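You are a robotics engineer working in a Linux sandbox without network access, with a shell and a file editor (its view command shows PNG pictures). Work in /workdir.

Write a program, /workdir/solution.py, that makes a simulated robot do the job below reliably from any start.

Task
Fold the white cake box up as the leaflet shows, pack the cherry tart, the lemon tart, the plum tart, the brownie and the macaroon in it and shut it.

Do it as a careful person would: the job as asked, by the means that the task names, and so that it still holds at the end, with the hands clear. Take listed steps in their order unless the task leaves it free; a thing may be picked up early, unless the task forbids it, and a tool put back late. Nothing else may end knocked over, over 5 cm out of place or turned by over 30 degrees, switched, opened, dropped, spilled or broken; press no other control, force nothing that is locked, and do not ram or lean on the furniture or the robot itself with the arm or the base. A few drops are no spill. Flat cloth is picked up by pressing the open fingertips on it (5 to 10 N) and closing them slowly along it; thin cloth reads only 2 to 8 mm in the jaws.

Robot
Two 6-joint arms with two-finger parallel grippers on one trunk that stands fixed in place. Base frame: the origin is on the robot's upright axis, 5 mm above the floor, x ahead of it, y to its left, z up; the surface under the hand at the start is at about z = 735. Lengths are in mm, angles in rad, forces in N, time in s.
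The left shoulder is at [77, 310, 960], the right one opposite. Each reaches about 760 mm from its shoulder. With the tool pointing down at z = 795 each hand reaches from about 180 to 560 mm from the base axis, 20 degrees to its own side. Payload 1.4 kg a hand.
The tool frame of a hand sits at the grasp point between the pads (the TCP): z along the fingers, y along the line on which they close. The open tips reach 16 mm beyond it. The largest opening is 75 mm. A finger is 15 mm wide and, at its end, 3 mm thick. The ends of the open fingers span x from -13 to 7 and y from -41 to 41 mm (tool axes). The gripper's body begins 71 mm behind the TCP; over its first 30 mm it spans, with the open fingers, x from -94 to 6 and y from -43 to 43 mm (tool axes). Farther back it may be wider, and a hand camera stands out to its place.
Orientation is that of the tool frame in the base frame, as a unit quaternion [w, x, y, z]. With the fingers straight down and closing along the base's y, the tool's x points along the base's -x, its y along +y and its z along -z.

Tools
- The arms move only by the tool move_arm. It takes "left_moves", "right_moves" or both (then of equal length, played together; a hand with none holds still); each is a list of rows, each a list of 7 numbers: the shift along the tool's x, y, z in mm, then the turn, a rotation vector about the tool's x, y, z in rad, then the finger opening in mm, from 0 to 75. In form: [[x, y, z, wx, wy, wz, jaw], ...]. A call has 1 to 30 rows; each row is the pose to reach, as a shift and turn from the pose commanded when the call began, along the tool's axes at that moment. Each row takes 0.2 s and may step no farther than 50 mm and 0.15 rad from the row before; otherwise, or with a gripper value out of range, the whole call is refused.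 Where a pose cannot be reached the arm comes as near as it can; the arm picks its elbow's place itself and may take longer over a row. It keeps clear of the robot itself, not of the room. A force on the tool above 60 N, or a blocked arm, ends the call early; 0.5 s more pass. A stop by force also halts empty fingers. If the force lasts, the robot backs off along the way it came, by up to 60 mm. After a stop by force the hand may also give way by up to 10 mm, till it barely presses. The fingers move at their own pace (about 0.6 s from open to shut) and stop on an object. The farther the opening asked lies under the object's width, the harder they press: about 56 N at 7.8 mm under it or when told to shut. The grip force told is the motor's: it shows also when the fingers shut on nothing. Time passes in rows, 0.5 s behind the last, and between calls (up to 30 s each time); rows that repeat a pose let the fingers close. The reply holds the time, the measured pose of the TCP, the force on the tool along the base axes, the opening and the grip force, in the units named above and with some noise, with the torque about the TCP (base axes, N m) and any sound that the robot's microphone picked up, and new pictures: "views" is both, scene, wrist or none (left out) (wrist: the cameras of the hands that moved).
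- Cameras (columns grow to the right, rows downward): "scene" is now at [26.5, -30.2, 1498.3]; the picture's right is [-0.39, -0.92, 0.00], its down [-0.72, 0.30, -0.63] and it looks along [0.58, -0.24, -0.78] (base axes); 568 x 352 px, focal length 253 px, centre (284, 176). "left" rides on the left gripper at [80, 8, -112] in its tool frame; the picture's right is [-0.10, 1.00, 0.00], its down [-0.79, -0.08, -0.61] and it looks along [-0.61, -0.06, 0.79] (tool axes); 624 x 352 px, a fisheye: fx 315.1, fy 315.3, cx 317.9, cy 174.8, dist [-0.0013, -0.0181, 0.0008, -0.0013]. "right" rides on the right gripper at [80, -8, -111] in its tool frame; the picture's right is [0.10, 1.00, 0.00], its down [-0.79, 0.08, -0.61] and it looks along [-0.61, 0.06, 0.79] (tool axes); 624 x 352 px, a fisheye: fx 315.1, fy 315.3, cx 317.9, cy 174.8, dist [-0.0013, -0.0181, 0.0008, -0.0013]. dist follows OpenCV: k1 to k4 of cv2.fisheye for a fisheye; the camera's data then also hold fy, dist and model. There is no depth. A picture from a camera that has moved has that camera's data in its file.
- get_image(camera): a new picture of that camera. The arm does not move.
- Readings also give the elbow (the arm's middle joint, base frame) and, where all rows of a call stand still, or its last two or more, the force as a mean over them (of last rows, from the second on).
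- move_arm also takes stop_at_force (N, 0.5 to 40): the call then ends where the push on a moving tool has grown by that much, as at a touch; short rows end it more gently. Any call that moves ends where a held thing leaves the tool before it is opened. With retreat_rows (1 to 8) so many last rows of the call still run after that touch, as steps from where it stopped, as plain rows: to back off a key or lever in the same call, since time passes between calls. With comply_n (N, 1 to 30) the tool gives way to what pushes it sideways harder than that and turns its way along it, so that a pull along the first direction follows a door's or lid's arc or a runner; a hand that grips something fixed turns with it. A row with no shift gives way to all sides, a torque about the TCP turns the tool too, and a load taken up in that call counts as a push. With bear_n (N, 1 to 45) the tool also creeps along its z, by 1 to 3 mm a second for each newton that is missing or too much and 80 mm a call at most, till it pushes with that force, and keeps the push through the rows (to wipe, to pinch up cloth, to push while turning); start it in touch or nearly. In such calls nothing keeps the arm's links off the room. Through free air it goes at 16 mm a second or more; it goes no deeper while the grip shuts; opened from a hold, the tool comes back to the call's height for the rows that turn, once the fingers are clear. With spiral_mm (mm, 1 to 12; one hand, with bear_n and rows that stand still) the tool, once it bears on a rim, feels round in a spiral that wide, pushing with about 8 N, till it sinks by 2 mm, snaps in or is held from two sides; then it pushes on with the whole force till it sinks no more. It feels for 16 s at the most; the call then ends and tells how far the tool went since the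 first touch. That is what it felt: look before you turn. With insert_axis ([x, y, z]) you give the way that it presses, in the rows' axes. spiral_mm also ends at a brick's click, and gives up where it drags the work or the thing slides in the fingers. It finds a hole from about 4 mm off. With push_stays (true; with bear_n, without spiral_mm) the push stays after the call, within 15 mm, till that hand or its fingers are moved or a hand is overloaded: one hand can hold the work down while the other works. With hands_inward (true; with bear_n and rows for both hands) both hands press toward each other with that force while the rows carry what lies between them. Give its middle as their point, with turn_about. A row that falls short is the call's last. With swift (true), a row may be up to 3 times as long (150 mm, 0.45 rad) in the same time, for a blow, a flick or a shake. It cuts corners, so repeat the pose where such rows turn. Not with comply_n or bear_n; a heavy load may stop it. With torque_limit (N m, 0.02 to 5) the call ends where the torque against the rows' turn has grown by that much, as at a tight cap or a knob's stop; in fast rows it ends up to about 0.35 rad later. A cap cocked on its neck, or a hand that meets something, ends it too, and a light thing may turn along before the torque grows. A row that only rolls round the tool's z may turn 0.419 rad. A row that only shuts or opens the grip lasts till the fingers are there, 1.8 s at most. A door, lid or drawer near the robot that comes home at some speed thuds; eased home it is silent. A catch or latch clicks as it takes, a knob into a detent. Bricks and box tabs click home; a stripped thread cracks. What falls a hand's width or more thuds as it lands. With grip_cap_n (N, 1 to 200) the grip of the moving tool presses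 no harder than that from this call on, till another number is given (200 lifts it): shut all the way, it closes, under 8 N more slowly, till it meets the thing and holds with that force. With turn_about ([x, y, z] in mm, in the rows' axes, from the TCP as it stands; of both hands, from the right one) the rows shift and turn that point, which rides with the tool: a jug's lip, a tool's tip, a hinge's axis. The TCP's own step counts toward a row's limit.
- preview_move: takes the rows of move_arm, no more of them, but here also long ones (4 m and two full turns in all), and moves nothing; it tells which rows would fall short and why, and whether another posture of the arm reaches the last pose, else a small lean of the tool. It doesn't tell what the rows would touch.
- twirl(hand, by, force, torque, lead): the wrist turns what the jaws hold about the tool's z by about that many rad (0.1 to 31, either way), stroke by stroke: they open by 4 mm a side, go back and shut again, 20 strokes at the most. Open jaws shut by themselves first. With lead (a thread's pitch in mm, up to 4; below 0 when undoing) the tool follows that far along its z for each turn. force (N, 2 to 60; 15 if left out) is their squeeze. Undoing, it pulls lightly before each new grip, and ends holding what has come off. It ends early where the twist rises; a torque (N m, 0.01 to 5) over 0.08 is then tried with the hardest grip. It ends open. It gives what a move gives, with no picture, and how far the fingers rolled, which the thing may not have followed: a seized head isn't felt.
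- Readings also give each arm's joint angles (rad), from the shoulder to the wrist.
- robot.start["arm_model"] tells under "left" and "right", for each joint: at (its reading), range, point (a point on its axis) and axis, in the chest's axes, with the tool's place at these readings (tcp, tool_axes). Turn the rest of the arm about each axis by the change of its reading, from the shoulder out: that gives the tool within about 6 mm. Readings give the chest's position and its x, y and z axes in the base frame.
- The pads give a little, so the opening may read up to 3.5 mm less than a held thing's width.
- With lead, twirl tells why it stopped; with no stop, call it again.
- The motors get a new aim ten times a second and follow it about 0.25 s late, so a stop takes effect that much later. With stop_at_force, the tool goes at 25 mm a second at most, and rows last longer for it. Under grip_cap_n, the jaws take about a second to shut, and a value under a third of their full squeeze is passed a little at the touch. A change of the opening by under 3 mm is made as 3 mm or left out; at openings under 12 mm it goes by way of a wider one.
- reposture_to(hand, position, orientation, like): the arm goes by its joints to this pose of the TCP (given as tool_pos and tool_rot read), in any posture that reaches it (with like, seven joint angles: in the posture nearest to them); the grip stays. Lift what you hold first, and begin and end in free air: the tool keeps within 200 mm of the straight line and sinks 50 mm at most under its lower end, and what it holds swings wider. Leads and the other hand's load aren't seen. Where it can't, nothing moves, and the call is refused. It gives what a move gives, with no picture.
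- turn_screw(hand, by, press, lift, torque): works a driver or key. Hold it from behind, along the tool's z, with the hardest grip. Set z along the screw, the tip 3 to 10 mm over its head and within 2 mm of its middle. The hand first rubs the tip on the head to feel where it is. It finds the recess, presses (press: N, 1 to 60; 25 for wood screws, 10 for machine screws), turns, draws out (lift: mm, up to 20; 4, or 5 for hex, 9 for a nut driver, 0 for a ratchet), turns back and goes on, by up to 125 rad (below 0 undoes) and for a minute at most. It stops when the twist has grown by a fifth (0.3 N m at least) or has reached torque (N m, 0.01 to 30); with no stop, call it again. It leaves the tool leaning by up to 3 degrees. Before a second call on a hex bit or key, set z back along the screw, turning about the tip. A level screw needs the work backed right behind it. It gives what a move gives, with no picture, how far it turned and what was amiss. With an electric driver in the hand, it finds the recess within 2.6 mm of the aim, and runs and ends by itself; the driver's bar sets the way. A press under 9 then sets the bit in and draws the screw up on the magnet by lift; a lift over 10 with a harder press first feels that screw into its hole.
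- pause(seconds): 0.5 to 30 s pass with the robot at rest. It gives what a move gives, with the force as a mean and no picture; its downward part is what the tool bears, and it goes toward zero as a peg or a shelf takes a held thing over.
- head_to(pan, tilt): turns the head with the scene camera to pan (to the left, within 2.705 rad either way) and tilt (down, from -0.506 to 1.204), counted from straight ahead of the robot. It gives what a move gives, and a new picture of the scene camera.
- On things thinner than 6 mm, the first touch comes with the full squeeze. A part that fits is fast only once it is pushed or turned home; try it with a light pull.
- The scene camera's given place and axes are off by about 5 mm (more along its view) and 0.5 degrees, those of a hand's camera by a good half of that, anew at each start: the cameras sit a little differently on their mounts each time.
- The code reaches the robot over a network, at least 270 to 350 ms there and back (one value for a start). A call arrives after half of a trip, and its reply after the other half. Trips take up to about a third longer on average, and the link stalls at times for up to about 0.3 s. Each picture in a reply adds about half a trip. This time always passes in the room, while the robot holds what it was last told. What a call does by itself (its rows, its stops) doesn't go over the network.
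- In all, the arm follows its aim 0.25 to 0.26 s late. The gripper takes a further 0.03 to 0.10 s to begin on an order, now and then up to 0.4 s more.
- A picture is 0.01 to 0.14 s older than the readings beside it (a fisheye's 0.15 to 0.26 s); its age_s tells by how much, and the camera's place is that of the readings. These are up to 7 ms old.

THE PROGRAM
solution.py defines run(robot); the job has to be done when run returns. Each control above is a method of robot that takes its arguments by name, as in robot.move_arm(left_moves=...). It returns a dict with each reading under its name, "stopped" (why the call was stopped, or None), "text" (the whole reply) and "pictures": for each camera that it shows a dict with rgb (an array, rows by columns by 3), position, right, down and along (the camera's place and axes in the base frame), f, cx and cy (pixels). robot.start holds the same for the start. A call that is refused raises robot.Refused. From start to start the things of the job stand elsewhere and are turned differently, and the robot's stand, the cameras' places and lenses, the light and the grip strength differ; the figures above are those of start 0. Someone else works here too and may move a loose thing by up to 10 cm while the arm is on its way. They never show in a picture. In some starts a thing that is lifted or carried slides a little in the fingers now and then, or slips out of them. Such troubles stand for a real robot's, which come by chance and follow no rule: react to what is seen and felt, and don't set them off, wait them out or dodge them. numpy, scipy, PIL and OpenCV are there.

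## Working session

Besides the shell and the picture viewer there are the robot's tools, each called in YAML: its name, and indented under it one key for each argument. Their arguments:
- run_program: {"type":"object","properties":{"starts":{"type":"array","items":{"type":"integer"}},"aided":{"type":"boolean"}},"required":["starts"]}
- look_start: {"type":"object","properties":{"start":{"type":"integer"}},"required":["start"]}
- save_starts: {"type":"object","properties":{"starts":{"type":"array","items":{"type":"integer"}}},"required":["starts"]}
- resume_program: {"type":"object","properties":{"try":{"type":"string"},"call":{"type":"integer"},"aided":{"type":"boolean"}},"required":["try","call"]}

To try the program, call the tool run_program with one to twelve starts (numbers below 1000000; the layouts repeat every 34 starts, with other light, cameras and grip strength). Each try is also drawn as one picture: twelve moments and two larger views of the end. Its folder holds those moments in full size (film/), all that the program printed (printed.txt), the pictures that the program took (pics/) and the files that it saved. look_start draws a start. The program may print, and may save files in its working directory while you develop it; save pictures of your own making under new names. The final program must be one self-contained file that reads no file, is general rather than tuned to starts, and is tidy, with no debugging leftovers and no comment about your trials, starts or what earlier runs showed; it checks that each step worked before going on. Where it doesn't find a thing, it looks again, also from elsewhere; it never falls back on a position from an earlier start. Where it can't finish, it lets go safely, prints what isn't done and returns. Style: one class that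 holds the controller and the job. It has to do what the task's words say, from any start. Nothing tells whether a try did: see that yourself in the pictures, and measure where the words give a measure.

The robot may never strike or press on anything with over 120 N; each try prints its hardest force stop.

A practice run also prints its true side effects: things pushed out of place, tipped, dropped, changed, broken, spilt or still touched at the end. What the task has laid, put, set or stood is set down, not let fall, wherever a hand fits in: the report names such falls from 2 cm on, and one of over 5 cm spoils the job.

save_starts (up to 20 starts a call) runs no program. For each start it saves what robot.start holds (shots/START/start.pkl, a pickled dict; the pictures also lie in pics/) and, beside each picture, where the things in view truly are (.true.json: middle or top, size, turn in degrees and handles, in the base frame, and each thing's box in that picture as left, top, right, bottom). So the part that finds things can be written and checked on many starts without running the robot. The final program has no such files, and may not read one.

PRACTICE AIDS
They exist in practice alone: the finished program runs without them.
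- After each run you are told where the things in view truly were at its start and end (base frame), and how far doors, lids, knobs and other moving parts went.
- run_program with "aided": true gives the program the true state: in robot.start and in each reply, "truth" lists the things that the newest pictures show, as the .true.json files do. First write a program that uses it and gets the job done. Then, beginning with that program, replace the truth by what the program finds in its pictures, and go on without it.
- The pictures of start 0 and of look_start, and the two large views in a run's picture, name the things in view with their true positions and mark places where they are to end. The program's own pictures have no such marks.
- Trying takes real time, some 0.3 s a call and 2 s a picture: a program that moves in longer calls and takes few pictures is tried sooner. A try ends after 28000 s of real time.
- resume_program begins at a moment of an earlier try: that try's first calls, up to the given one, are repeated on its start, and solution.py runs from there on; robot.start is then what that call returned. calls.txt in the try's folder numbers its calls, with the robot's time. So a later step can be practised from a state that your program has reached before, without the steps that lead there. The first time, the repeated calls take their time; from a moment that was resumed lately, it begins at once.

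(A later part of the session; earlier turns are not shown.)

```bash
cd /workdir/dev; cat gs.py; cat > ga.py <<'E'
import sys,pickle,glob,re,os
rows={}
for f in sorted(glob.glob('/workdir/runs/1[2-6][0-9]_start*/notes.txt')):
    run=f.split('/')[-2].replace('start','')
    kind=None; out=[]
    for l in open(f):
        m=re.search(r'PACK.*?(CHERRY|LEMON|PLUM|BROWNIE|MACAROON)',l)
        if m: kind=m[1][0].lower(); star=''
        if kind and 'left the tool' in l and ('set_jaws' in l or 'close_on' in l): star='*'
        m=re.match(r'\s*\d+\s+grip (\d+) (\S+) (\S+) (\S+)$',l)
        if m and kind and kind!='m': out.append(f"{kind}{m[2]}>{m[3]}:{m[4]}{star}"); star=''
        if kind and 'slipped' in l: out.append('SL')
    if out and any(float(re.search(r'>(\S+):',o)[1])<(37 if o[0]!='b' else 33) for o in out if o!='SL'): print(run,*out)
E
python3 ga.py | cut -c1-200
```

```text
"""grip sequences: per pastry the (command,width/force) after each closing call"""
from logs import *
import re
for run in sum((runs(p) for p in sys.argv[2:]),[]):
    L=load(run); notes=open(f'/workdir/runs/{run}/notes.txt').read()
    starts=[(int(a),k) for a,k in re.findall(r'(\d+) PACK THE (\w+)',notes)]
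    out={}
    for name,r,e in L:
        if not e: continue
        a=e.get('args') or {}
        ks=[k for n,k in starts if n<=e['n']]
        if not ks or ks[-1][0].lower() not in sys.argv[1]: continue
        for h in ('left','right'):
            m=a.get(h+'_moves')
            if m and m[-1][6]<46 and r[h+'_gripper_width']>15 and (r[h+'_grasp_force']>.25):
                out.setdefault(ks[-1][0],[]).append(f"{m[-1][6]:.1f}:{r[h+'_gripper_width']}/{r[h+'_grasp_force']}{'!' if r['stopped'] else ''}")
    for k,v in out.items(): print(run[9:],k,*v[:24])
134_21 c44.1>43.0:1.9 l44.1>42.8:1.6 p44.1>42.8:1.7 b34.1>32.8:1.9*
134_28 c41.7>39.4:1.8* c43.3>40.3:1.8* l43.3>40.9:1.6* l36.1>33.2:4.0* l40.9>40.0:5.8 l42.5>35.6:4.3* p42.5>43.1:1.6 b38.9>37.5:1.9
134_67 c42.5>40.1:2.6* c43.3>35.3:11.9* c40.9>38.2:3.0*
135_18 c0.0>37.8:3.1 l0.0>36.7:4.4 p0.0>39.4:1.6 b0.0>37.1:1.9
135_28 c0.0>35.6:2.2 l0.0>34.7:2.5 SL l0.0>35.6:1.9 p0.0>33.8:3.6 b0.0>37.2:1.8
135_43 c0.0>39.8:2.1 l0.0>39.4:1.9 p0.0>37.4:3.0 b0.0>32.8:3.8
135_75 c0.0>35.5:2.2 l0.0>33.1:3.7 p0.0>33.3:4.1 b0.0>35.7:3.2
148_103 c30.8>35.5:2.3* l33.9>37.8:1.3 p30.8>35.9:3.0* b24.8>29.6:1.9*
148_104 c30.8>36.1:2.5* l30.8>36.0:3.0* p30.8>37.1:2.9* b24.8>31.3:4.3
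148_106 c24.6>29.3:2.3* l27.7>31.4:5.3* p30.8>35.3:1.5* b27.9>33.1:6.3*
148_109 c37.0>43.2:2.1* l30.8>34.9:5.2* p33.9>40.4:2.2 b31.0>36.3:3.4
148_110 c33.9>40.0:1.8* l30.8>34.5:1.4* p33.9>38.5:2.0* b34.1>37.6:2.5*
148_111 c37.0>40.5:2.4* l27.7>33.5:5.1* p33.9>39.7:2.6 b18.6>23.5:4.9*
159_117 c0.0>42.0:4.5 l0.0>42.8:2.8 p0.0>43.3:1.9 b0.0>28.3:1.7
159_119 c0.0>33.3:4.5 l0.0>33.3:4.4 p0.0>35.8:2.8 b0.0>32.8:3.5
164_50 c32.0>35.9:1.7 SL c32.0>35.9:2.9 l32.0>35.1:3.7 p32.0>35.9:3.1 b32.0>33.7:2.7
168_121 c32.0>39.5:3.1 l32.0>39.3:2.9 p32.0>41.6:2.5 b32.0>30.7:5.6*
168_130 c32.0>34.7:4.2 l32.0>34.7:3.8 p32.0>35.9:3.0 b32.0>36.7:2.2
168_132 c32.0>35.6:2.2 l32.0>35.1:1.6 p32.0>35.9:1.3 b32.0>32.7:2.8
168_138 c32.0>42.5:1.6 l32.0>34.4:6.5 p32.0>42.5:1.5 b32.0>36.6:2.0
169_130 c36.3>37.4:2.2 l36.3>36.7:2.2 p36.3>37.1:2.1 b31.0>34.3:4.6
169_134 c36.3>39.6:1.8 l36.3>39.4:2.7 p36.3>37.2:5.1 b31.6>31.2:0.6*
169_139 c36.3>41.3:2.1 l36.3>39.2:5.1 p36.3>41.4:2.4 b31.6>32.6:3.5
169_140 c35.7>41.8:2.7 l36.3>41.4:4.0 p36.3>42.9:2.0 b31.0>32.6:1.9
169_141 c36.3>37.0:1.4* SL c35.7>35.3:1.8* l36.3>35.8:2.0* p36.3>36.4:0.7* SL b31.6>35.8:4.2
169_143 c36.3>41.6:2.4 l35.1>41.3:2.3 p36.3>39.4:4.2 b31.6>32.9:2.5
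169_145 c36.3>36.0:0.9* SL l36.3>36.4:0.6* SL p36.3>35.0:2.6* b31.6>36.2:5.5
169_146 c36.3>39.4:2.3 l36.3>39.6:1.9 p36.3>37.4:3.5 b31.6>32.6:3.0
```

```bash
cd /workdir/dev; cat > e_grip4.py <<'E'
def jaws(s,h,seq,cap):
    s.goal[h]=s.goal[h]._replace(jaw=float(seq[-1]))
    r=s.call('move_arm',grip_cap_n=cap,**{h+'_moves':[[0.]*6+[float(j)] for j in seq]})
    t=f"{seq[-1]:.1f}{r[h+'_gripper_width']-seq[-1]:+.1f}:{r[h+'_grasp_force']:.1f}"
    if r['stopped']:
        way=s.goal[h]; s.note_halt(HANDS); r=s.move(**{h:[way]}); t+=f"*{r[h+'_grasp_force']:.1f}"
    return t
def exp(s):
    s.survey(); s.draw_board()
    s.berth=lambda hand,kind: np.r_[400,60*(1 if hand=='left' else -1),s.x[2]+50]
    s.set_jaws=lambda *a: None; s.holds=lambda *a: True
    plan={'cherry tart':45,'lemon tart':44.2,'plum tart':43.4,'brownie':38.3}; line=[]
    for kind,j in plan.items():
        out=[]
        try:
            h,start,end=s.take(kind); W=PASTRIES[kind].width; at=partial(s.gripping,start); home=s.goal[h]
            jaws(s,h,[j+4]*4,200)
            out.append(jaws(s,h,[j]*5,200))
            s.call('get_image',camera=h); c0=np.array(s.truth[kind]['centre']); T0=s.tool(h)
            def rel(): return f"{np.linalg.norm((apply(inverse(s.tool(h)),s.truth[kind]['centre'])-apply(inverse(T0),c0))[[0,2]]):.0f}"
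            side=at(30,j); side=side._replace(pose=pose(p=[-60,-60,0])@side.pose)
            r=s.move(**{h:[at(30,j),side,at(30,j),side,at(30,j)]},speed=110,hold=1,views='wrist'); out.append(f"{r[h+'_grasp_force']}({rel()})")
            s.move(**{h:[at(10,j),at(-2,j)._replace(speed=25)]},speed=80,hold=1)
            s.move(**{h:[at(0,W+12)]*6+[at(52,70)]},speed=80)
            line+=out+['|']
        except Trouble as t: line+=out+['LOST |']; s.failed('x',t)
    s.say('@',*line)
E
./mk.sh dev/e_grip4.py
```

```text
(no output)
```

run_program:
  starts: [145,132,141,140,134,106,130,121]
  aided: true

```text
start 145: the program ran to its end; ended at 143 s after 59 calls; force stops 0; side effects: none; picture: runs/172_start145/film.png
truly, at the start (base frame, mm): white cake box middle [487.0, -250.0, 750.0], turned 11.0 degrees; cherry tart middle [608.0, 114.0, 771.0], turned -7.0 degrees; white cake box inside top [487.0, -248.0, 752.0], turned 11.0 degrees; lemon tart middle [529.0, 125.0, 771.0], turned 30.0 degrees; plum tart middle [450.0, 135.0, 771.0], turned 67.0 degrees; brownie middle [582.0, 193.0, 773.0], turned 1.0 degrees; macaroon middle [493.0, 204.0, 773.0], turned -7.0 degrees; white cake box left lid wing middle [341.0, -62.0, 750.0], turned to 0.0 degrees (shut 90.0, open 0.0); white cake box left back ear middle [352.0, -168.0, 750.0], turned to 0.0 degrees (shut 90.0, open 0.0); white cake box lid middle [447.0, -44.0, 750.0], turned to 0.0 degrees (shut 90.0, open 0.0); white cake box back wall middle [467.0, -145.0, 750.0], turned to -0.0 degrees (shut 90.0, open 0.0); white cake box left side middle [372.0, -272.0, 750.0], turned to -0.0 degrees (shut 90.0, open 0.0); white cake box lid flap middle [428.0, 51.0, 750.0],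 turned to 0.1 degrees (shut 90.0, open 0.0); white cake box right lid wing middle [552.0, -21.0, 750.0], turned to 0.0 degrees (shut 90.0, open 0.0); white cake box right back ear middle [581.0, -123.0, 750.0], turned to 0.0 degrees (shut 90.0, open 0.0); white cake box left front ear middle [393.0, -379.0, 750.0], turned to -0.0 degrees (shut 90.0, open 0.0)
truly, at the end (base frame, mm): white cake box middle [487.0, -250.0, 750.0], turned 11.0 degrees; cherry tart middle [609.0, 116.0, 771.0], turned -6.0 degrees; white cake box inside top [487.0, -248.0, 752.0], turned 11.0 degrees; lemon tart middle [524.0, 114.0, 771.0], turned 45.0 degrees; plum tart middle [447.0, 137.0, 771.0], turned 67.0 degrees; brownie middle [581.0, 195.0, 773.0], turned 0.0 degrees; macaroon middle [493.0, 204.0, 773.0], turned -7.0 degrees; cooling board middle [533.0, 161.0, 755.0], turned 83.0 degrees; white cake box lid flap middle [428.0, 51.0, 750.0], turned to 0.1 degrees (shut 90.0, open 0.0); white cake box right lid wing middle [552.0, -21.0, 750.0], turned to 0.0 degrees (shut 90.0, open 0.0); white cake box lid middle [447.0, -44.0, 750.0], turned to 0.0 degrees (shut 90.0, open 0.0); white cake box left front ear middle [393.0, -379.0, 750.0], turned to -0.0 degrees (shut 90.0, open 0.0); white cake box right back ear middle [581.0, -123.0, 750.0], turned to 0.0 degrees (shut 90.0, open 0.0); white cake box left side middle [372.0, -272.0, 750.0], turned to -0.0 degrees (shut 90.0, open 0.0); white cake box left lid wing middle [341.0, -62.0, 750.0], turned to 0.0 degrees (shut 90.0, open 0.0); white cake box back wall middle [467.0, -145.0, 750.0], turned to -0.0 degrees (shut 90.0, open 0.0)
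truly, parts that move: white cake box left lid wing turns from 90 (shut) to 0 (open) degrees: 0 at the start, 0 to 0 on the way, 0 at the end; white cake box left back ear turns from 90 (shut) to 0 (open) degrees: 0 at the start, 0 to 0 on the way, 0 at the end; white cake box lid turns from 90 (shut) to 0 (open) degrees: 0 at the start, 0 to 0 on the way, 0 at the end; white cake box back wall turns from 90 (shut) to 0 (open) degrees: -0 at the start, -0 to -0 on the way, -0 at the end; white cake box left side turns from 90 (shut) to 0 (open) degrees: -0 at the start, -0 to -0 on the way, -0 at the end; white cake box lid flap turns from 90 (shut) to 0 (open) degrees: 0.1 at the start, 0.1 to 0.1 on the way, 0.1 at the end; white cake box right lid wing turns from 90 (shut) to 0 (open) degrees: 0 at the start, 0 to 0 on the way, 0 at the end; white cake box right back ear turns from 90 (shut) to 0 (open) degrees: 0 at the start, 0 to 0 on the way, 0 at the end

start 132: the program ran to its end; ended at 143 s after 57 calls; force stops 0; side effects: none; picture: runs/172_start132/film.png
truly, at the start (base frame, mm): white cake box middle [485.0, -19.0, 738.0], turned -168.0 degrees; cherry tart middle [411.0, 355.0, 759.0], turned 155.0 degrees; white cake box inside top [486.0, -21.0, 740.0], turned -168.0 degrees; lemon tart middle [483.0, 320.0, 759.0], turned -168.0 degrees; plum tart middle [555.0, 286.0, 759.0], turned -131.0 degrees; brownie middle [411.0, 272.0, 761.0], turned 163.0 degrees; macaroon middle [492.0, 233.0, 761.0], turned 155.0 degrees; white cake box right front ear middle [349.0, 64.0, 738.0], turned to 0.0 degrees (shut 90.0, open 0.0); white cake box right side middle [370.0, -42.0, 738.0], turned to 0.0 degrees (shut 90.0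, open 0.0); white cake box right back ear middle [392.0, -147.0, 738.0], turned to 0.0 degrees (shut 90.0, open 0.0); white cake box front wall middle [464.0, 86.0, 738.0], turned to -0.0 degrees (shut 90.0, open 0.0); white cake box wall top middle [459.0, 110.0, 738.0], turned to -0.0 degrees (shut 90.0, open 0.0); cooling board middle [468.0, 287.0, 743.0], turned -115.0 degrees; white cake box inner wall middle [454.0, 133.0, 738.0], turned to 0.0 degrees (shut 90.0, open 0.0); white cake box back wall middle [507.0, -124.0, 738.0], turned to -0.0 degrees (shut 90.0, open 0.0); white cake box right lid wing middle [422.0, -248.0, 738.0], turned to 0.0 degrees (shut 90.0, open 0.0)
truly, at the end (base frame, mm): white cake box middle [485.0, -19.0, 738.0], turned -168.0 degrees; cherry tart middle [415.0, 356.0, 759.0], turned 161.0 degrees; white cake box inside top [486.0, -21.0, 740.0], turned -168.0 degrees; lemon tart middle [488.0, 316.0, 759.0], turned -169.0 degrees; plum tart middle [556.0, 280.0, 759.0], turned -128.0 degrees; brownie middle [412.0, 271.0, 761.0], turned 162.0 degrees; macaroon middle [492.0, 233.0, 761.0], turned 155.0 degrees; cooling board middle [468.0, 287.0, 743.0], turned -115.0 degrees; white cake box inner wall middle [454.0, 133.0, 738.0], turned to 0.0 degrees (shut 90.0, open 0.0); white cake box wall top middle [459.0, 110.0, 738.0], turned to -0.0 degrees (shut 90.0, open 0.0); white cake box front wall middle [464.0, 86.0, 738.0], turned to -0.0 degrees (shut 90.0, open 0.0); white cake box right front ear middle [349.0, 64.0, 738.0], turned to 0.0 degrees (shut 90.0, open 0.0); white cake box left front ear middle [578.0, 111.0, 738.0], turned to 0.0 degrees (shut 90.0, open 0.0); white cake box right side middle [370.0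, -42.0, 738.0], turned to 0.0 degrees (shut 90.0, open 0.0); white cake box left side middle [600.0, 4.0, 738.0], turned to 0.0 degrees (shut 90.0, open 0.0); white cake box right lid wing middle [422.0, -248.0, 738.0], turned to 0.0 degrees (shut 90.0, open 0.0)
truly, parts that move: white cake box right front ear turns from 90 (shut) to 0 (open) degrees: 0 at the start, 0 to 0 on the way, 0 at the end; white cake box right side turns from 90 (shut) to 0 (open) degrees: 0 at the start, 0 to 0 on the way, 0 at the end; white cake box right back ear turns from 90 (shut) to 0 (open) degrees: 0 at the start, 0 to 0 on the way, 0 at the end; white cake box front wall turns from 90 (shut) to 0 (open) degrees: -0 at the start, -0 to -0 on the way, -0 at the end; white cake box wall top turns from 90 (shut) to 0 (open) degrees: -0 at the start, -0 to -0 on the way, -0 at the end; white cake box inner wall turns from 90 (shut) to 0 (open) degrees: 0 at the start, 0 to 0 on the way, 0 at the end; white cake box back wall turns from 90 (shut) to 0 (open) degrees: -0 at the start, -0 to -0 on the way, -0 at the end; white cake box right lid wing turns from 90 (shut) to 0 (open) degrees: 0 at the start, 0 to 0 on the way, 0 at the end

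start 141: the program ran to its end; ended at 138 s after 59 calls; force stops 0; side effects: none; picture: runs/172_start141/film.png
truly, at the start (base frame, mm): white cake box middle [427.0, -176.0, 751.0], turned -161.0 degrees; cherry tart middle [368.0, 200.0, 773.0], turned 180.0 degrees; white cake box inside top [427.0, -177.0, 753.0], turned -161.0 degrees; lemon tart middle [448.0, 199.0, 773.0], turned -143.0 degrees; plum tart middle [528.0, 198.0, 773.0], turned -106.0 degrees; brownie middle [403.0, 125.0, 774.0], turned -172.0 degrees; macaroon middle [493.0, 124.0, 774.0], turned 180.0 degrees; white cake box right front ear middle [281.0, -111.0, 751.0], turned to 0.0 degrees (shut 90.0, open 0.0); white cake box front wall middle [392.0, -74.0, 751.0], turned to -0.0 degrees (shut 90.0, open 0.0); white cake box wall top middle [384.0, -52.0, 751.0], turned to -0.0 degrees (shut 90.0, open 0.0); white cake box inner wall middle [376.0, -30.0, 751.0], turned to 0.0 degrees (shut 90.0, open 0.0); white cake box right side middle [316.0, -214.0, 751.0], turned to 0.0 degrees (shut 90.0, open 0.0); cooling board middle [448.0, 162.0, 756.0], turned -90.0 degrees; white cake box left front ear middle [502.0, -35.0, 751.0], turned to 0.0 degrees (shut 90.0, open 0.0); white cake box right back ear middle [351.0, -315.0, 751.0], turned to 0.0 degrees (shut 90.0, open 0.0); white cake box left side middle [537.0, -138.0, 751.0], turned to 0.0 degrees (shut 90.0, open 0.0)
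truly, at the end (base frame, mm): white cake box middle [427.0, -176.0, 751.0], turned -161.0 degrees; cherry tart middle [368.0, 201.0, 773.0], turned 179.0 degrees; white cake box inside top [427.0, -177.0, 753.0], turned -161.0 degrees; lemon tart middle [447.0, 201.0, 773.0], turned -143.0 degrees; plum tart middle [527.0, 198.0, 773.0], turned -106.0 degrees; brownie middle [401.0, 124.0, 774.0], turned -172.0 degrees; macaroon middle [493.0, 123.0, 774.0], turned -180.0 degrees; cooling board middle [448.0, 162.0, 756.0], turned -90.0 degrees; white cake box inner wall middle [376.0, -30.0, 751.0], turned to 0.0 degrees (shut 90.0, open 0.0); white cake box wall top middle [384.0, -52.0, 751.0], turned to -0.0 degrees (shut 90.0, open 0.0); white cake box left front ear middle [502.0, -35.0, 751.0], turned to 0.0 degrees (shut 90.0, open 0.0); white cake box front wall middle [392.0, -74.0, 751.0], turned to -0.0 degrees (shut 90.0, open 0.0); white cake box right front ear middle [281.0, -111.0, 751.0], turned to 0.0 degrees (shut 90.0, open 0.0); white cake box right lid wing middle [394.0, -411.0, 751.0], turned to 0.0 degrees (shut 90.0, open 0.0); white cake box left side middle [537.0, -138.0, 751.0], turned to 0.0 degrees (shut 90.0, open 0.0); white cake box right back ear middle [351.0, -315.0, 751.0], turned to 0.0 degrees (shut 90.0, open 0.0)
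truly, parts that move: white cake box right front ear turns from 90 (shut) to 0 (open) degrees: 0 at the start, 0 to 0 on the way, 0 at the end; white cake box front wall turns from 90 (shut) to 0 (open) degrees: -0 at the start, -0 to -0 on the way, -0 at the end; white cake box wall top turns from 90 (shut) to 0 (open) degrees: -0 at the start, -0 to -0 on the way, -0 at the end; white cake box inner wall turns from 90 (shut) to 0 (open) degrees: 0 at the start, 0 to 0 on the way, 0 at the end; white cake box right side turns from 90 (shut) to 0 (open) degrees: 0 at the start, 0 to 0 on the way, 0 at the end; white cake box left front ear turns from 90 (shut) to 0 (open) degrees: 0 at the start, 0 to 0 on the way, 0 at the end; white cake box right back ear turns from 90 (shut) to 0 (open) degrees: 0 at the start, 0 to 0 on the way, 0 at the end; white cake box left side turns from 90 (shut) to 0 (open) degrees: 0 at the start, 0 to 0 on the way, 0 at the end

start 140: the program ran to its end; ended at 144 s after 59 calls; force stops 0; side effects: none; picture: runs/172_start140/film.png
truly, at the start (base frame, mm): white cake box middle [488.0, -15.0, 742.0], turned 171.0 degrees; cherry tart middle [450.0, 364.0, 763.0], turned 177.0 degrees; white cake box inside top [488.0, -17.0, 743.0], turned 171.0 degrees; lemon tart middle [530.0, 359.0, 763.0], turned -146.0 degrees; plum tart middle [609.0, 355.0, 763.0], turned -109.0 degrees; brownie middle [481.0, 288.0, 764.0], turned -175.0 degrees; macaroon middle [571.0, 282.0, 765.0], turned 177.0 degrees; white cake box right side middle [372.0, 4.0, 742.0], turned to 0.0 degrees (shut 90.0, open 0.0); white cake box right back ear middle [355.0, -102.0, 742.0], turned to 0.0 degrees (shut 90.0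, open 0.0); white cake box right front ear middle [390.0, 111.0, 742.0], turned to 0.0 degrees (shut 90.0, open 0.0); cooling board middle [528.0, 322.0, 746.0], turned -93.0 degrees; white cake box right lid wing middle [348.0, -207.0, 742.0], turned to 0.0 degrees (shut 90.0, open 0.0); white cake box back wall middle [471.0, -121.0, 742.0], turned to -0.0 degrees (shut 90.0, open 0.0); white cake box inner wall middle [513.0, 137.0, 742.0], turned to 0.0 degrees (shut 90.0, open 0.0); white cake box front wall middle [505.0, 91.0, 742.0], turned to -0.0 degrees (shut 90.0, open 0.0); white cake box wall top middle [509.0, 114.0, 742.0], turned to -0.0 degrees (shut 90.0, open 0.0)
truly, at the end (base frame, mm): white cake box middle [488.0, -15.0, 742.0], turned 171.0 degrees; cherry tart middle [447.0, 364.0, 763.0], turned 178.0 degrees; white cake box inside top [488.0, -17.0, 743.0], turned 171.0 degrees; lemon tart middle [529.0, 361.0, 763.0], turned -146.0 degrees; plum tart middle [608.0, 356.0, 763.0], turned -109.0 degrees; brownie middle [481.0, 287.0, 764.0], turned -175.0 degrees; macaroon middle [571.0, 282.0, 765.0], turned 177.0 degrees; cooling board middle [528.0, 322.0, 746.0], turned -93.0 degrees; white cake box inner wall middle [513.0, 137.0, 742.0], turned to 0.0 degrees (shut 90.0, open 0.0); white cake box wall top middle [509.0, 114.0, 742.0], turned to -0.0 degrees (shut 90.0, open 0.0); white cake box right front ear middle [390.0, 111.0, 742.0], turned to 0.0 degrees (shut 90.0, open 0.0); white cake box front wall middle [505.0, 91.0, 742.0], turned to -0.0 degrees (shut 90.0, open 0.0); white cake box left front ear middle [621.0, 74.0, 742.0], turned to 0.0 degrees (shut 90.0, open 0.0); white cake box right side middle [372.0, 4.0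, 742.0], turned to 0.0 degrees (shut 90.0, open 0.0); white cake box left side middle [604.0, -34.0, 742.0], turned to 0.0 degrees (shut 90.0, open 0.0); white cake box lid flap middle [439.0, -318.0, 742.0], turned to 0.0 degrees (shut 90.0, open 0.0)
truly, parts that move: white cake box right side turns from 90 (shut) to 0 (open) degrees: 0 at the start, 0 to 0 on the way, 0 at the end; white cake box right back ear turns from 90 (shut) to 0 (open) degrees: 0 at the start, 0 to 0 on the way, 0 at the end; white cake box right front ear turns from 90 (shut) to 0 (open) degrees: 0 at the start, 0 to 0 on the way, 0 at the end; white cake box right lid wing turns from 90 (shut) to 0 (open) degrees: 0 at the start, 0 to 0 on the way, 0 at the end; white cake box back wall turns from 90 (shut) to 0 (open) degrees: -0 at the start, -0 to -0 on the way, -0 at the end; white cake box inner wall turns from 90 (shut) to 0 (open) degrees: 0 at the start, 0 to 0 on the way, 0 at the end; white cake box front wall turns from 90 (shut) to 0 (open) degrees: -0 at the start, -0 to -0 on the way, -0 at the end; white cake box wall top turns from 90 (shut) to 0 (open) degrees: -0 at the start, -0 to -0 on the way, -0 at the end

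start 134: the program ran to its end; ended at 139 s after 58 calls; force stops 0; side effects: none; picture: runs/172_start134/film.png
truly, at the start (base frame, mm): white cake box middle [437.0, -155.0, 745.0], turned -154.0 degrees; cherry tart middle [516.0, 118.0, 767.0], turned 8.0 degrees; white cake box inside top [438.0, -157.0, 747.0], turned -154.0 degrees; lemon tart middle [436.0, 108.0, 767.0], turned 45.0 degrees; plum tart middle [357.0, 98.0, 767.0], turned 82.0 degrees; brownie middle [470.0, 187.0, 768.0], turned 16.0 degrees; macaroon middle [381.0, 176.0, 768.0], turned 8.0 degrees; white cake box right front ear middle [284.0, -110.0, 745.0], turned to 0.0 degrees (shut 90.0, open 0.0); cooling board middle [431.0, 144.0, 750.0], turned 98.0 degrees; white cake box front wall middle [389.0, -59.0, 745.0], turned to -0.0 degrees (shut 90.0, open 0.0); white cake box wall top middle [379.0, -38.0, 745.0], turned to -0.0 degrees (shut 90.0, open 0.0); white cake box inner wall middle [368.0, -17.0, 745.0], turned to 0.0 degrees (shut 90.0, open 0.0); white cake box right side middle [332.0, -208.0, 745.0], turned to 0.0 degrees (shut 90.0, open 0.0); white cake box left front ear middle [493.0, -6.0, 745.0], turned to 0.0 degrees (shut 90.0, open 0.0); white cake box right back ear middle [380.0, -303.0, 745.0], turned to 0.0 degrees (shut 90.0, open 0.0); white cake box left side middle [542.0, -103.0, 745.0], turned to 0.0 degrees (shut 90.0, open 0.0)
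truly, at the end (base frame, mm): white cake box middle [437.0, -155.0, 745.0], turned -154.0 degrees; cherry tart middle [517.0, 121.0, 767.0], turned 8.0 degrees; white cake box inside top [438.0, -157.0, 747.0], turned -154.0 degrees; lemon tart middle [436.0, 97.0, 767.0], turned 63.0 degrees; plum tart middle [356.0, 97.0, 767.0], turned 82.0 degrees; brownie middle [472.0, 186.0, 768.0], turned 16.0 degrees; macaroon middle [381.0, 176.0, 768.0], turned 8.0 degrees; cooling board middle [431.0, 144.0, 750.0], turned 98.0 degrees; white cake box left front ear middle [493.0, -6.0, 745.0], turned to 0.0 degrees (shut 90.0, open 0.0); white cake box inner wall middle [368.0, -17.0, 745.0], turned to 0.0 degrees (shut 90.0, open 0.0); white cake box wall top middle [379.0, -38.0, 745.0], turned to -0.0 degrees (shut 90.0, open 0.0); white cake box front wall middle [389.0, -59.0, 745.0], turned to -0.0 degrees (shut 90.0, open 0.0); white cake box left side middle [542.0, -103.0, 745.0], turned to 0.0 degrees (shut 90.0, open 0.0); white cake box right lid wing middle [435.0, -393.0, 745.0], turned to 0.0 degrees (shut 90.0, open 0.0); white cake box right back ear middle [380.0, -303.0, 745.0], turned to 0.0 degrees (shut 90.0, open 0.0); white cake box right front ear middle [284.0, -110.0, 745.0], turned to 0.0 degrees (shut 90.0, open 0.0)
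truly, parts that move: white cake box right front ear turns from 90 (shut) to 0 (open) degrees: 0 at the start, 0 to 0 on the way, 0 at the end; white cake box front wall turns from 90 (shut) to 0 (open) degrees: -0 at the start, -0 to -0 on the way, -0 at the end; white cake box wall top turns from 90 (shut) to 0 (open) degrees: -0 at the start, -0 to -0 on the way, -0 at the end; white cake box inner wall turns from 90 (shut) to 0 (open) degrees: 0 at the start, 0 to 0 on the way, 0 at the end; white cake box right side turns from 90 (shut) to 0 (open) degrees: 0 at the start, 0 to 0 on the way, 0 at the end; white cake box left front ear turns from 90 (shut) to 0 (open) degrees: 0 at the start, 0 to 0 on the way, 0 at the end; white cake box right back ear turns from 90 (shut) to 0 (open) degrees: 0 at the start, 0 to 0 on the way, 0 at the end; white cake box left side turns from 90 (shut) to 0 (open) degrees: 0 at the start, 0 to 0 on the way, 0 at the end

start 106: the program ran to its end; ended at 142 s after 56 calls; force stops 0; side effects: none; picture: runs/172_start106/film.png
truly, at the start (base frame, mm): white cake box middle [488.0, -15.0, 742.0], turned 171.0 degrees; cherry tart middle [450.0, 364.0, 763.0], turned 177.0 degrees; white cake box inside top [488.0, -17.0, 743.0], turned 171.0 degrees; lemon tart middle [530.0, 359.0, 763.0], turned -146.0 degrees; plum tart middle [609.0, 355.0, 763.0], turned -109.0 degrees; brownie middle [481.0, 288.0, 764.0], turned -175.0 degrees; macaroon middle [571.0, 282.0, 765.0], turned 177.0 degrees; white cake box right side middle [372.0, 4.0, 742.0], turned to 0.0 degrees (shut 90.0, open 0.0); white cake box right back ear middle [355.0, -102.0, 742.0], turned to 0.0 degrees (shut 90.0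, open 0.0); white cake box right front ear middle [390.0, 111.0, 742.0], turned to 0.0 degrees (shut 90.0, open 0.0); white cake box right lid wing middle [348.0, -207.0, 742.0], turned to 0.0 degrees (shut 90.0, open 0.0); white cake box back wall middle [471.0, -121.0, 742.0], turned to -0.0 degrees (shut 90.0, open 0.0); white cake box front wall middle [505.0, 91.0, 742.0], turned to -0.0 degrees (shut 90.0, open 0.0); white cake box wall top middle [509.0, 114.0, 742.0], turned to -0.0 degrees (shut 90.0, open 0.0); white cake box inner wall middle [513.0, 137.0, 742.0], turned to 0.0 degrees (shut 90.0, open 0.0); white cake box lid middle [454.0, -222.0, 742.0], turned to 0.0 degrees (shut 90.0, open 0.0)
truly, at the end (base frame, mm): white cake box middle [488.0, -15.0, 742.0], turned 171.0 degrees; cherry tart middle [445.0, 364.0, 763.0], turned 178.0 degrees; white cake box inside top [488.0, -17.0, 743.0], turned 171.0 degrees; lemon tart middle [527.0, 359.0, 763.0], turned -146.0 degrees; plum tart middle [608.0, 355.0, 763.0], turned -108.0 degrees; brownie middle [481.0, 287.0, 764.0], turned -175.0 degrees; macaroon middle [571.0, 282.0, 765.0], turned 177.0 degrees; cooling board middle [528.0, 322.0, 746.0], turned -93.0 degrees; white cake box inner wall middle [513.0, 137.0, 742.0], turned to 0.0 degrees (shut 90.0, open 0.0); white cake box wall top middle [509.0, 114.0, 742.0], turned to -0.0 degrees (shut 90.0, open 0.0); white cake box front wall middle [505.0, 91.0, 742.0], turned to -0.0 degrees (shut 90.0, open 0.0); white cake box right front ear middle [390.0, 111.0, 742.0], turned to 0.0 degrees (shut 90.0, open 0.0); white cake box left front ear middle [621.0, 74.0, 742.0], turned to 0.0 degrees (shut 90.0, open 0.0); white cake box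 right side middle [372.0, 4.0, 742.0], turned to 0.0 degrees (shut 90.0, open 0.0); white cake box left side middle [604.0, -34.0, 742.0], turned to 0.0 degrees (shut 90.0, open 0.0); white cake box lid flap middle [439.0, -318.0, 742.0], turned to 0.0 degrees (shut 90.0, open 0.0)
truly, parts that move: white cake box right side turns from 90 (shut) to 0 (open) degrees: 0 at the start, 0 to 0 on the way, 0 at the end; white cake box right back ear turns from 90 (shut) to 0 (open) degrees: 0 at the start, 0 to 0 on the way, 0 at the end; white cake box right front ear turns from 90 (shut) to 0 (open) degrees: 0 at the start, 0 to 0 on the way, 0 at the end; white cake box right lid wing turns from 90 (shut) to 0 (open) degrees: 0 at the start, 0 to 0 on the way, 0 at the end; white cake box back wall turns from 90 (shut) to 0 (open) degrees: -0 at the start, -0 to -0 on the way, -0 at the end; white cake box front wall turns from 90 (shut) to 0 (open) degrees: -0 at the start, -0 to -0 on the way, -0 at the end; white cake box wall top turns from 90 (shut) to 0 (open) degrees: -0 at the start, -0 to -0 on the way, -0 at the end; white cake box inner wall turns from 90 (shut) to 0 (open) degrees: 0 at the start, 0 to 0 on the way, 0 at the end

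start 130: the program ran to its end; ended at 140 s after 54 calls; force stops 0; side effects: none; picture: runs/172_start130/film.png
truly, at the start (base frame, mm): white cake box middle [420.0, -83.0, 749.0], turned -165.0 degrees; cherry tart middle [314.0, 300.0, 771.0], turned 163.0 degrees; white cake box inside top [421.0, -85.0, 751.0], turned -165.0 degrees; lemon tart middle [390.0, 276.0, 771.0], turned -160.0 degrees; plum tart middle [466.0, 252.0, 771.0], turned -123.0 degrees; brownie middle [325.0, 218.0, 772.0], turned 171.0 degrees; macaroon middle [411.0, 191.0, 772.0], turned 163.0 degrees; white cake box right front ear middle [279.0, -9.0, 749.0], turned to 0.0 degrees (shut 90.0, open 0.0); white cake box right side middle [307.0, -114.0, 749.0], turned to 0.0 degrees (shut 90.0, open 0.0); white cake box front wall middle [392.0, 21.0, 749.0], turned to -0.0 degrees (shut 90.0, open 0.0); white cake box wall top middle [386.0, 44.0, 749.0], turned to -0.0 degrees (shut 90.0, open 0.0); white cake box inner wall middle [379.0, 66.0, 749.0], turned to 0.0 degrees (shut 90.0, open 0.0); cooling board middle [379.0, 241.0, 754.0], turned -107.0 degrees; white cake box right back ear middle [336.0, -217.0, 749.0], turned to 0.0 degrees (shut 90.0, open 0.0); white cake box left front ear middle [504.0, 53.0, 749.0], turned to 0.0 degrees (shut 90.0, open 0.0); white cake box back wall middle [449.0, -186.0, 749.0], turned to -0.0 degrees (shut 90.0, open 0.0)
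truly, at the end (base frame, mm): white cake box middle [420.0, -83.0, 749.0], turned -165.0 degrees; cherry tart middle [321.0, 298.0, 781.0], turned -170.0 degrees; white cake box inside top [421.0, -85.0, 751.0], turned -165.0 degrees; lemon tart middle [398.0, 276.0, 771.0], turned -159.0 degrees; plum tart middle [465.0, 252.0, 771.0], turned -124.0 degrees; brownie middle [324.0, 220.0, 772.0], turned 170.0 degrees; macaroon middle [411.0, 191.0, 772.0], turned 163.0 degrees; cooling board middle [379.0, 241.0, 754.0], turned -107.0 degrees; white cake box inner wall middle [379.0, 66.0, 749.0], turned to 0.0 degrees (shut 90.0, open 0.0); white cake box wall top middle [386.0, 44.0, 749.0], turned to -0.0 degrees (shut 90.0, open 0.0); white cake box front wall middle [392.0, 21.0, 749.0], turned to -0.0 degrees (shut 90.0, open 0.0); white cake box right front ear middle [279.0, -9.0, 749.0], turned to 0.0 degrees (shut 90.0, open 0.0); white cake box left front ear middle [504.0, 53.0, 749.0], turned to 0.0 degrees (shut 90.0, open 0.0); white cake box right lid wing middle [373.0, -316.0, 749.0], turned to 0.0 degrees (shut 90.0, open 0.0); white cake box right side middle [307.0, -114.0, 749.0], turned to 0.0 degrees (shut 90.0, open 0.0); white cake box left side middle [533.0, -52.0, 749.0], turned to 0.0 degrees (shut 90.0, open 0.0)
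truly, parts that move: white cake box right front ear turns from 90 (shut) to 0 (open) degrees: 0 at the start, 0 to 0 on the way, 0 at the end; white cake box right side turns from 90 (shut) to 0 (open) degrees: 0 at the start, 0 to 0 on the way, 0 at the end; white cake box front wall turns from 90 (shut) to 0 (open) degrees: -0 at the start, -0 to -0 on the way, -0 at the end; white cake box wall top turns from 90 (shut) to 0 (open) degrees: -0 at the start, -0 to -0 on the way, -0 at the end; white cake box inner wall turns from 90 (shut) to 0 (open) degrees: 0 at the start, 0 to 0 on the way, 0 at the end; white cake box right back ear turns from 90 (shut) to 0 (open) degrees: 0 at the start, 0 to 0 on the way, 0 at the end; white cake box left front ear turns from 90 (shut) to 0 (open) degrees: 0 at the start, 0 to 0 on the way, 0 at the end; white cake box back wall turns from 90 (shut) to 0 (open) degrees: -0 at the start, -0 to -0 on the way, -0 at the end

start 121: the program ran to its end; ended at 134 s after 55 calls; force stops 0; side effects: lemon tart was let fall 2 cm into its place; picture: runs/172_start121/film.png
truly, at the start (base frame, mm): white cake box middle [480.0, -255.0, 745.0], turned 159.0 degrees; cherry tart middle [415.0, 105.0, 767.0], turned -130.0 degrees; white cake box inside top [479.0, -257.0, 747.0], turned 159.0 degrees; lemon tart middle [467.0, 166.0, 767.0], turned -93.0 degrees; plum tart middle [520.0, 226.0, 767.0], turned -56.0 degrees; brownie middle [495.0, 84.0, 768.0], turned -122.0 degrees; macaroon middle [554.0, 152.0, 768.0], turned -130.0 degrees; white cake box right side middle [371.0, -213.0, 745.0], turned to 0.0 degrees (shut 90.0, open 0.0); white cake box right front ear middle [410.0, -111.0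, 745.0], turned to 0.0 degrees (shut 90.0, open 0.0); white cake box right back ear middle [332.0, -312.0, 745.0], turned to 0.0 degrees (shut 90.0, open 0.0); white cake box front wall middle [519.0, -155.0, 745.0], turned to -0.0 degrees (shut 90.0, open 0.0); white cake box wall top middle [528.0, -133.0, 745.0], turned to -0.0 degrees (shut 90.0, open 0.0); white cake box inner wall middle [536.0, -111.0, 745.0], turned to 0.0 degrees (shut 90.0, open 0.0); white cake box back wall middle [441.0, -355.0, 745.0], turned to -0.0 degrees (shut 90.0, open 0.0); white cake box right lid wing middle [303.0, -414.0, 745.0], turned to 0.0 degrees (shut 90.0, open 0.0); white cake box left side middle [589.0, -298.0, 745.0], turned to 0.0 degrees (shut 90.0, open 0.0)
truly, at the end (base frame, mm): white cake box middle [480.0, -255.0, 745.0], turned 159.0 degrees; cherry tart middle [407.0, 96.0, 767.0], turned -132.0 degrees; white cake box inside top [479.0, -257.0, 747.0], turned 159.0 degrees; lemon tart middle [427.0, 138.0, 767.0], turned -86.0 degrees; plum tart middle [518.0, 227.0, 767.0], turned -56.0 degrees; brownie middle [496.0, 85.0, 768.0], turned -123.0 degrees; macaroon middle [554.0, 152.0, 768.0], turned -130.0 degrees; cooling board middle [496.0, 142.0, 750.0], turned -40.0 degrees; white cake box inner wall middle [536.0, -111.0, 745.0], turned to 0.0 degrees (shut 90.0, open 0.0); white cake box right front ear middle [410.0, -111.0, 745.0], turned to 0.0 degrees (shut 90.0, open 0.0); white cake box wall top middle [528.0, -133.0, 745.0], turned to -0.0 degrees (shut 90.0, open 0.0); white cake box front wall middle [519.0, -155.0, 745.0], turned to -0.0 degrees (shut 90.0, open 0.0); white cake box right lid wing middle [303.0, -414.0, 745.0],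 turned to 0.0 degrees (shut 90.0, open 0.0); white cake box lid flap middle [369.0, -541.0, 745.0], turned to 0.0 degrees (shut 90.0, open 0.0); white cake box lid middle [404.0, -450.0, 745.0], turned to 0.0 degrees (shut 90.0, open 0.0); white cake box right back ear middle [332.0, -312.0, 745.0], turned to 0.0 degrees (shut 90.0, open 0.0)
truly, parts that move: white cake box right side turns from 90 (shut) to 0 (open) degrees: 0 at the start, 0 to 0 on the way, 0 at the end; white cake box right front ear turns from 90 (shut) to 0 (open) degrees: 0 at the start, 0 to 0 on the way, 0 at the end; white cake box right back ear turns from 90 (shut) to 0 (open) degrees: 0 at the start, 0 to 0 on the way, 0 at the end; white cake box front wall turns from 90 (shut) to 0 (open) degrees: -0 at the start, -0 to -0 on the way, -0 at the end; white cake box wall top turns from 90 (shut) to 0 (open) degrees: -0 at the start, -0 to -0 on the way, -0 at the end; white cake box inner wall turns from 90 (shut) to 0 (open) degrees: 0 at the start, 0 to 0 on the way, 0 at the end; white cake box back wall turns from 90 (shut) to 0 (open) degrees: -0 at the start, -0 to -0 on the way, -0 at the end; white cake box right lid wing turns from 90 (shut) to 0 (open) degrees: 0 at the start, 0 to 0 on the way, 0 at the end
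```

```bash
cd /workdir; for s in 145 132 141 140 134 106 130 121; do echo -n "$s"; grep -h @ runs/172_start$s/notes.txt | cut -c6-200; grep -c "left the" runs/172_start$s/notes.txt | tr '\n' ' '; done
```

```text
145 45.0+0.1:0.6 0.0(1) | 44.2-1.6:1.1*0.2 0.2(1) | 43.4-1.1:0.9*0.0 0.6(0) | 38.3+0.0:2.1 1.5(1) |
2 132 45.0-0.2:0.8 0.1(28) | 44.2-0.2:0.7 0.0(37) | 43.4-0.2:0.5*0.3 0.1(34) | 38.3+0.0:2.1 1.3(5) |
2 141 45.0+0.1:0.8 0.3(0) | 44.2+0.0:0.4*0.2 0.2(1) | 43.4-0.3:0.8*0.6 0.3(2) | 38.3+0.1:1.0*1.6 2.0(2) |
3 140 45.0+0.1:0.4 0.6(0) | 44.2-0.2:0.7*0.7 1.3(1) | 43.4+0.3:0.8*1.2 1.7(1) | 38.3+0.6:0.1 2.2(2) |
2 134 45.0+0.1:1.0*0.9 0.2(1) | 44.2+0.0:0.2 0.5(1) | 43.4-0.1:1.2*1.1 0.9(0) | 38.3+0.2:0.9 2.7(9) |
3 106 45.0+0.1:0.4 0.3(1) | 44.2+0.0:0.1 0.2(0) | 43.4-0.2:0.2*0.6 0.3(0) | 38.3+0.1:0.2 1.1(1) |
1 130 45.0-0.1:0.3 0.1(33) | 44.2-0.5:0.7 0.0(32) | 43.4-1.3:1.4*1.2 1.0(1) | 38.3-0.1:1.2 0.6(1) |
1 121 45.0+0.0:1.3 0.9(0) | 44.2+0.0:0.5 0.1(39) | 43.4+0.0:1.0*0.9 1.2(0) | 38.3+0.2:0.6 2.6(7) |
1 
```

```bash
cd /workdir/dev; rm -f /tmp/*.png; cat > gp.py <<'E'
import sys,pickle,numpy as np,cv2
from ov import *
np.set_printoptions(precision=1,suppress=True,linewidth=200)
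rows=[]
for st in sys.argv[2:]:
    L=load(f'{sys.argv[1]}_start{st}'); ims=[]
    for name,r,e in L:
        if name=='get_image' and e['args']['camera']!='scene':
            h=e['args']['camera']; s,r,e=at(L,e['n']); T=s.tool(h)
            tr=min([t for t in r['truth'] if t['name'] in S.PASTRIES],key=lambda t:np.linalg.norm(np.array(t['centre'])-T[:3,3]))
            place=s.loose[tr['name']]; tip=S.apply(T,S.TIP)
            hd=np.degrees(np.arctan2(T[1,1],T[0,1]))
            print(st,tr['name'][:4],h[0],'pitch %.0f roll %.1f'%(np.degrees(np.arccos(-T[2,2])),np.degrees(np.arcsin(T[2,1]))),'tip z %.1f true %.1f'%(tip[2]-place[2],tip[2]-tr['foot_top_z'][0]),'gap',S.gap(T,s.goal[h].pose)[:3],'F',np.array(r[h+'_ft_force']),'tilt',tr['tilt'],'yaw %.0f'%((tr['yaw']-hd+45)%90-45) if tr['name']=='brownie' else '')
            ims.append(r['pictures'][h]['rgb'][110:270,215:435])
    rows.append(np.hstack(ims))
cv2.imwrite('/tmp/a.png',cv2.resize(np.vstack(rows),None,fx=1.5,fy=1.5,interpolation=cv2.INTER_CUBIC)[...,::-1])
E
python3 gp.py 172 145 132 141 134
```

```text
Traceback (most recent call last):
  File "/workdir/dev/gp.py", line 13, in <module>
    print(st,tr['name'][:4],h[0],'pitch %.0f roll %.1f'%(np.degrees(np.arccos(-T[2,2])),np.degrees(np.arcsin(T[2,1]))),'tip z %.1f true %.1f'%(tip[2]-place[2],tip[2]-tr['foot_top_z'][0]),'gap',S.gap(T,s.goal[h].pose)[:3],'F',np.array(r[h+'_ft_force']),'tilt',tr['tilt'],'yaw %.0f'%((tr['yaw']-hd+45)%90-45) if tr['name']=='brownie' else '')
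                                                                                                                                                                                                                                          ~^^^^^^^^^^^^^^^
KeyError: 'left_ft_force'
```

View /tmp/a.png

```text
The path /tmp/a.png does not exist. Please provide a valid path.
```

```bash
cd /workdir/dev; sed -i "s/np.array(r\[h+'_ft_force'\])/np.array(s.reading[h+'_ft_force'])/" gp.py; python3 gp.py 172 145 132 141 134
```

```text
145 cher l pitch 25 roll -0.0 tip z 8.9 true 15.0 gap [ 0.5 -0.1 -1.3] F [-5.3  1.4  0.9] tilt 0 
145 lemo l pitch 25 roll 0.0 tip z 8.4 true 14.6 gap [-0.5 -0.6 -0.8] F [0.4 0.4 1.3] tilt 0 
145 plum l pitch 25 roll -0.0 tip z 7.5 true 10.7 gap [-0.1  0.5 -0.1] F [-0.2 -0.4  0.2] tilt 0 
145 brow l pitch 25 roll -0.2 tip z 11.2 true 13.2 gap [-0.6  1.5 -2.5] F [-3.4 -0.7  1. ] tilt 0 yaw -0
132 cher l pitch 25 roll 0.1 tip z 8.5 true 7.2 gap [ 0.7 -0.1  0.3] F [-1.   0.7  0.3] tilt 0 
132 lemo l pitch 24 roll -0.1 tip z 4.9 true 3.8 gap [ 3.1 -0.   2.1] F [ 2.7 -0.5 -0.4] tilt 0 
132 plum l pitch 25 roll -0.1 tip z 7.8 true 6.8 gap [-0.3 -0.6 -0.3] F [-1.  -0.5  0.7] tilt 0 
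132 brow l pitch 25 roll -0.1 tip z 8.1 true 2.7 gap [ 2.  -0.2  2. ] F [ 1.3 -1.  -2.2] tilt 0 yaw 0
141 cher l pitch 25 roll -0.1 tip z 7.4 true 5.4 gap [0.8 0.1 0.5] F [ 1.8 -0.9  0. ] tilt 0 
141 lemo l pitch 25 roll 0.3 tip z 6.4 true 10.3 gap [ 0.6 -0.2  1.2] F [ 1.5 -0.9 -1.7] tilt 0 
141 plum l pitch 25 roll 0.2 tip z 7.9 true 5.9 gap [-0.3 -1.2 -0.4] F [-7.9  0.8  1.8] tilt 0 
141 brow l pitch 25 roll -0.1 tip z 9.4 true 4.6 gap [-0.   1.5 -0.4] F [ 3.1 -0.4 -1.1] tilt 1 yaw 0
134 cher l pitch 25 roll -0.0 tip z 5.0 true 5.4 gap [-0.1 -0.9  0.9] F [ 5.6 -2.7 -2.4] tilt 0 
134 lemo l pitch 25 roll -0.2 tip z 7.7 true 11.1 gap [ 0.2  0.4 -0.2] F [-0.8  0.9  0.6] tilt 0 
134 plum l pitch 25 roll 0.1 tip z 8.4 true 2.8 gap [-0.4  0.9 -0.9] F [-1.5  2.3 -1.4] tilt 0 
134 brow l pitch 25 roll -0.1 tip z 8.8 true 2.6 gap [ 0.3 -0.6 -0.3] F [-0.7  0.6  1. ] tilt 0 yaw 0
```

View /tmp/a.png

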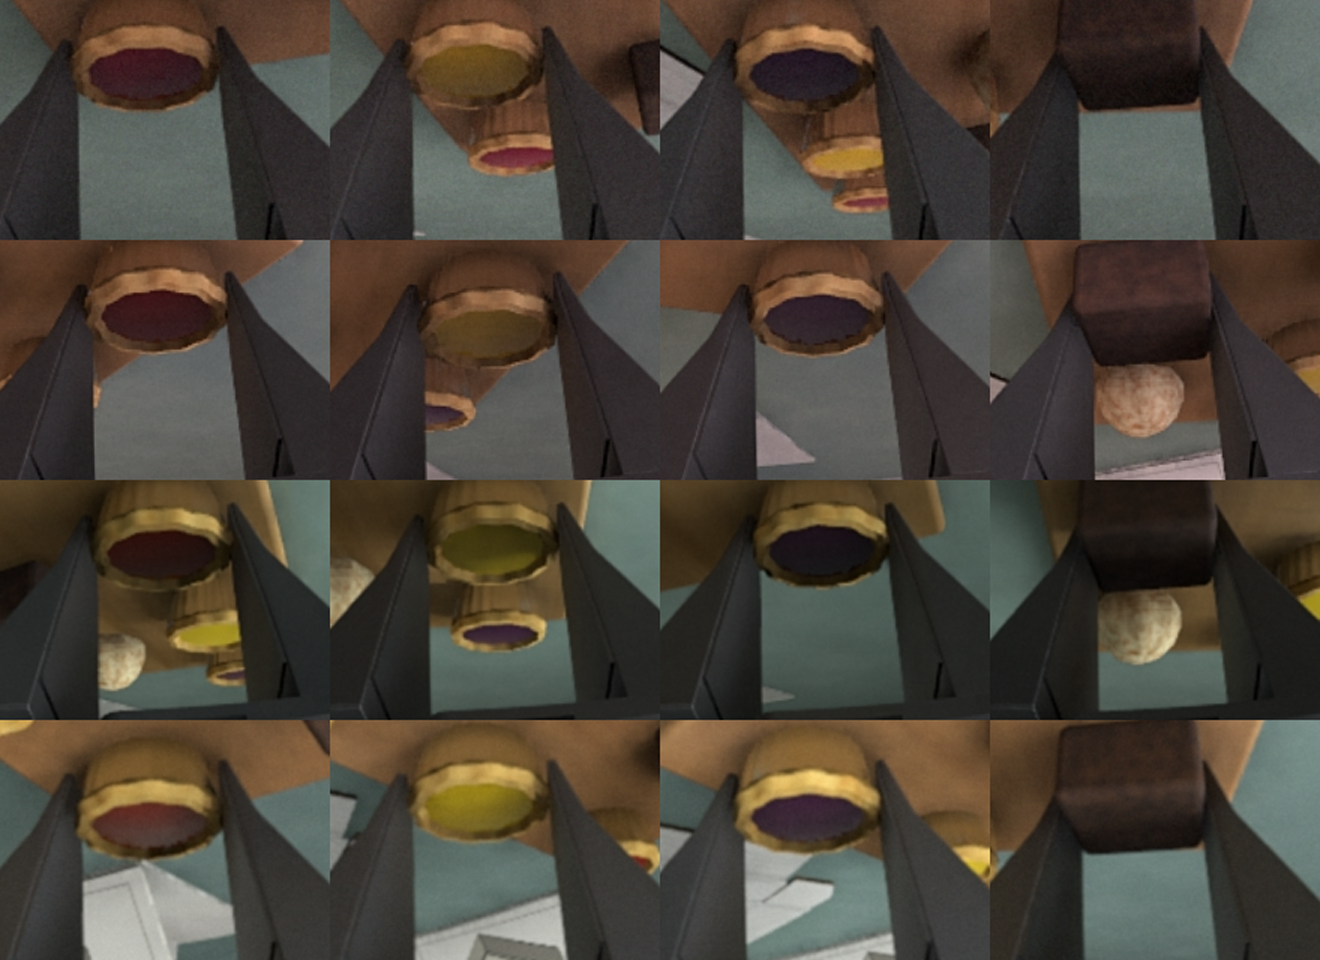

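```bash
cd /workdir/dev; cat > e_grip5.py <<'E'
def jaws(s,h,seq,cap):
    s.goal[h]=s.goal[h]._replace(jaw=float(seq[-1]))
    r=s.call('move_arm',grip_cap_n=cap,**{h+'_moves':[[0.]*6+[float(j)] for j in seq]})
    t=f"{r[h+'_gripper_width']:.1f}:{r[h+'_grasp_force']:.1f}"
    if r['stopped']:
        way=s.goal[h]; s.note_halt(HANDS); r=s.move(**{h:[way]}); t+=f"*{r[h+'_grasp_force']:.1f}"
    return t
def exp(s):
    s.survey(); s.draw_board()
    s.berth=lambda hand,kind: np.r_[400,60*(1 if hand=='left' else -1),s.x[2]+50]
    s.set_jaws=lambda *a: None; s.holds=lambda *a: True
    plan={'cherry tart':1,'lemon tart':2,'plum tart':3.5,'brownie':1}; line=[]
    for kind,cap in plan.items():
        out=[]; j=0
        try:
            h,start,end=s.take(kind); W=PASTRIES[kind].width; at=partial(s.gripping,start); home=s.goal[h]
            t0=s.reading['t']; out.append(jaws(s,h,[0]*10,cap)); out.append(f"t{s.reading['t']-t0:.1f}"); out.append(jaws(s,h,[0]*2,cap))
            s.call('get_image',camera=h); c0=np.array(s.truth[kind]['centre']); T0=s.tool(h)
            def rel(): return f"{np.linalg.norm((apply(inverse(s.tool(h)),s.truth[kind]['centre'])-apply(inverse(T0),c0))[[0,2]]):.0f}"
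            side=at(30,j); side=side._replace(pose=pose(p=[-60,-60,0])@side.pose)
            r=s.move(**{h:[at(30,j),side,at(30,j),side,at(30,j)]},speed=110,hold=1,views='wrist'); out.append(f"{r[h+'_gripper_width']}:{r[h+'_grasp_force']}({rel()})")
            s.move(**{h:[at(10,j),at(-2,j)._replace(speed=25)]},speed=80,hold=1)
            s.move(**{h:[at(0,W+12)]*6},speed=80,views='wrist'); s.move(**{h:[at(52,70)]},speed=80,views='wrist')
            line+=out+['|']
        except Trouble as t: line+=out+['LOST |']; s.failed('x',t)
    s.say('@',*line); s.park(*HANDS); s.call('head_to',pan=2.6,tilt=-.4)
E
./mk.sh dev/e_grip5.py
```

```text
(no output)
```

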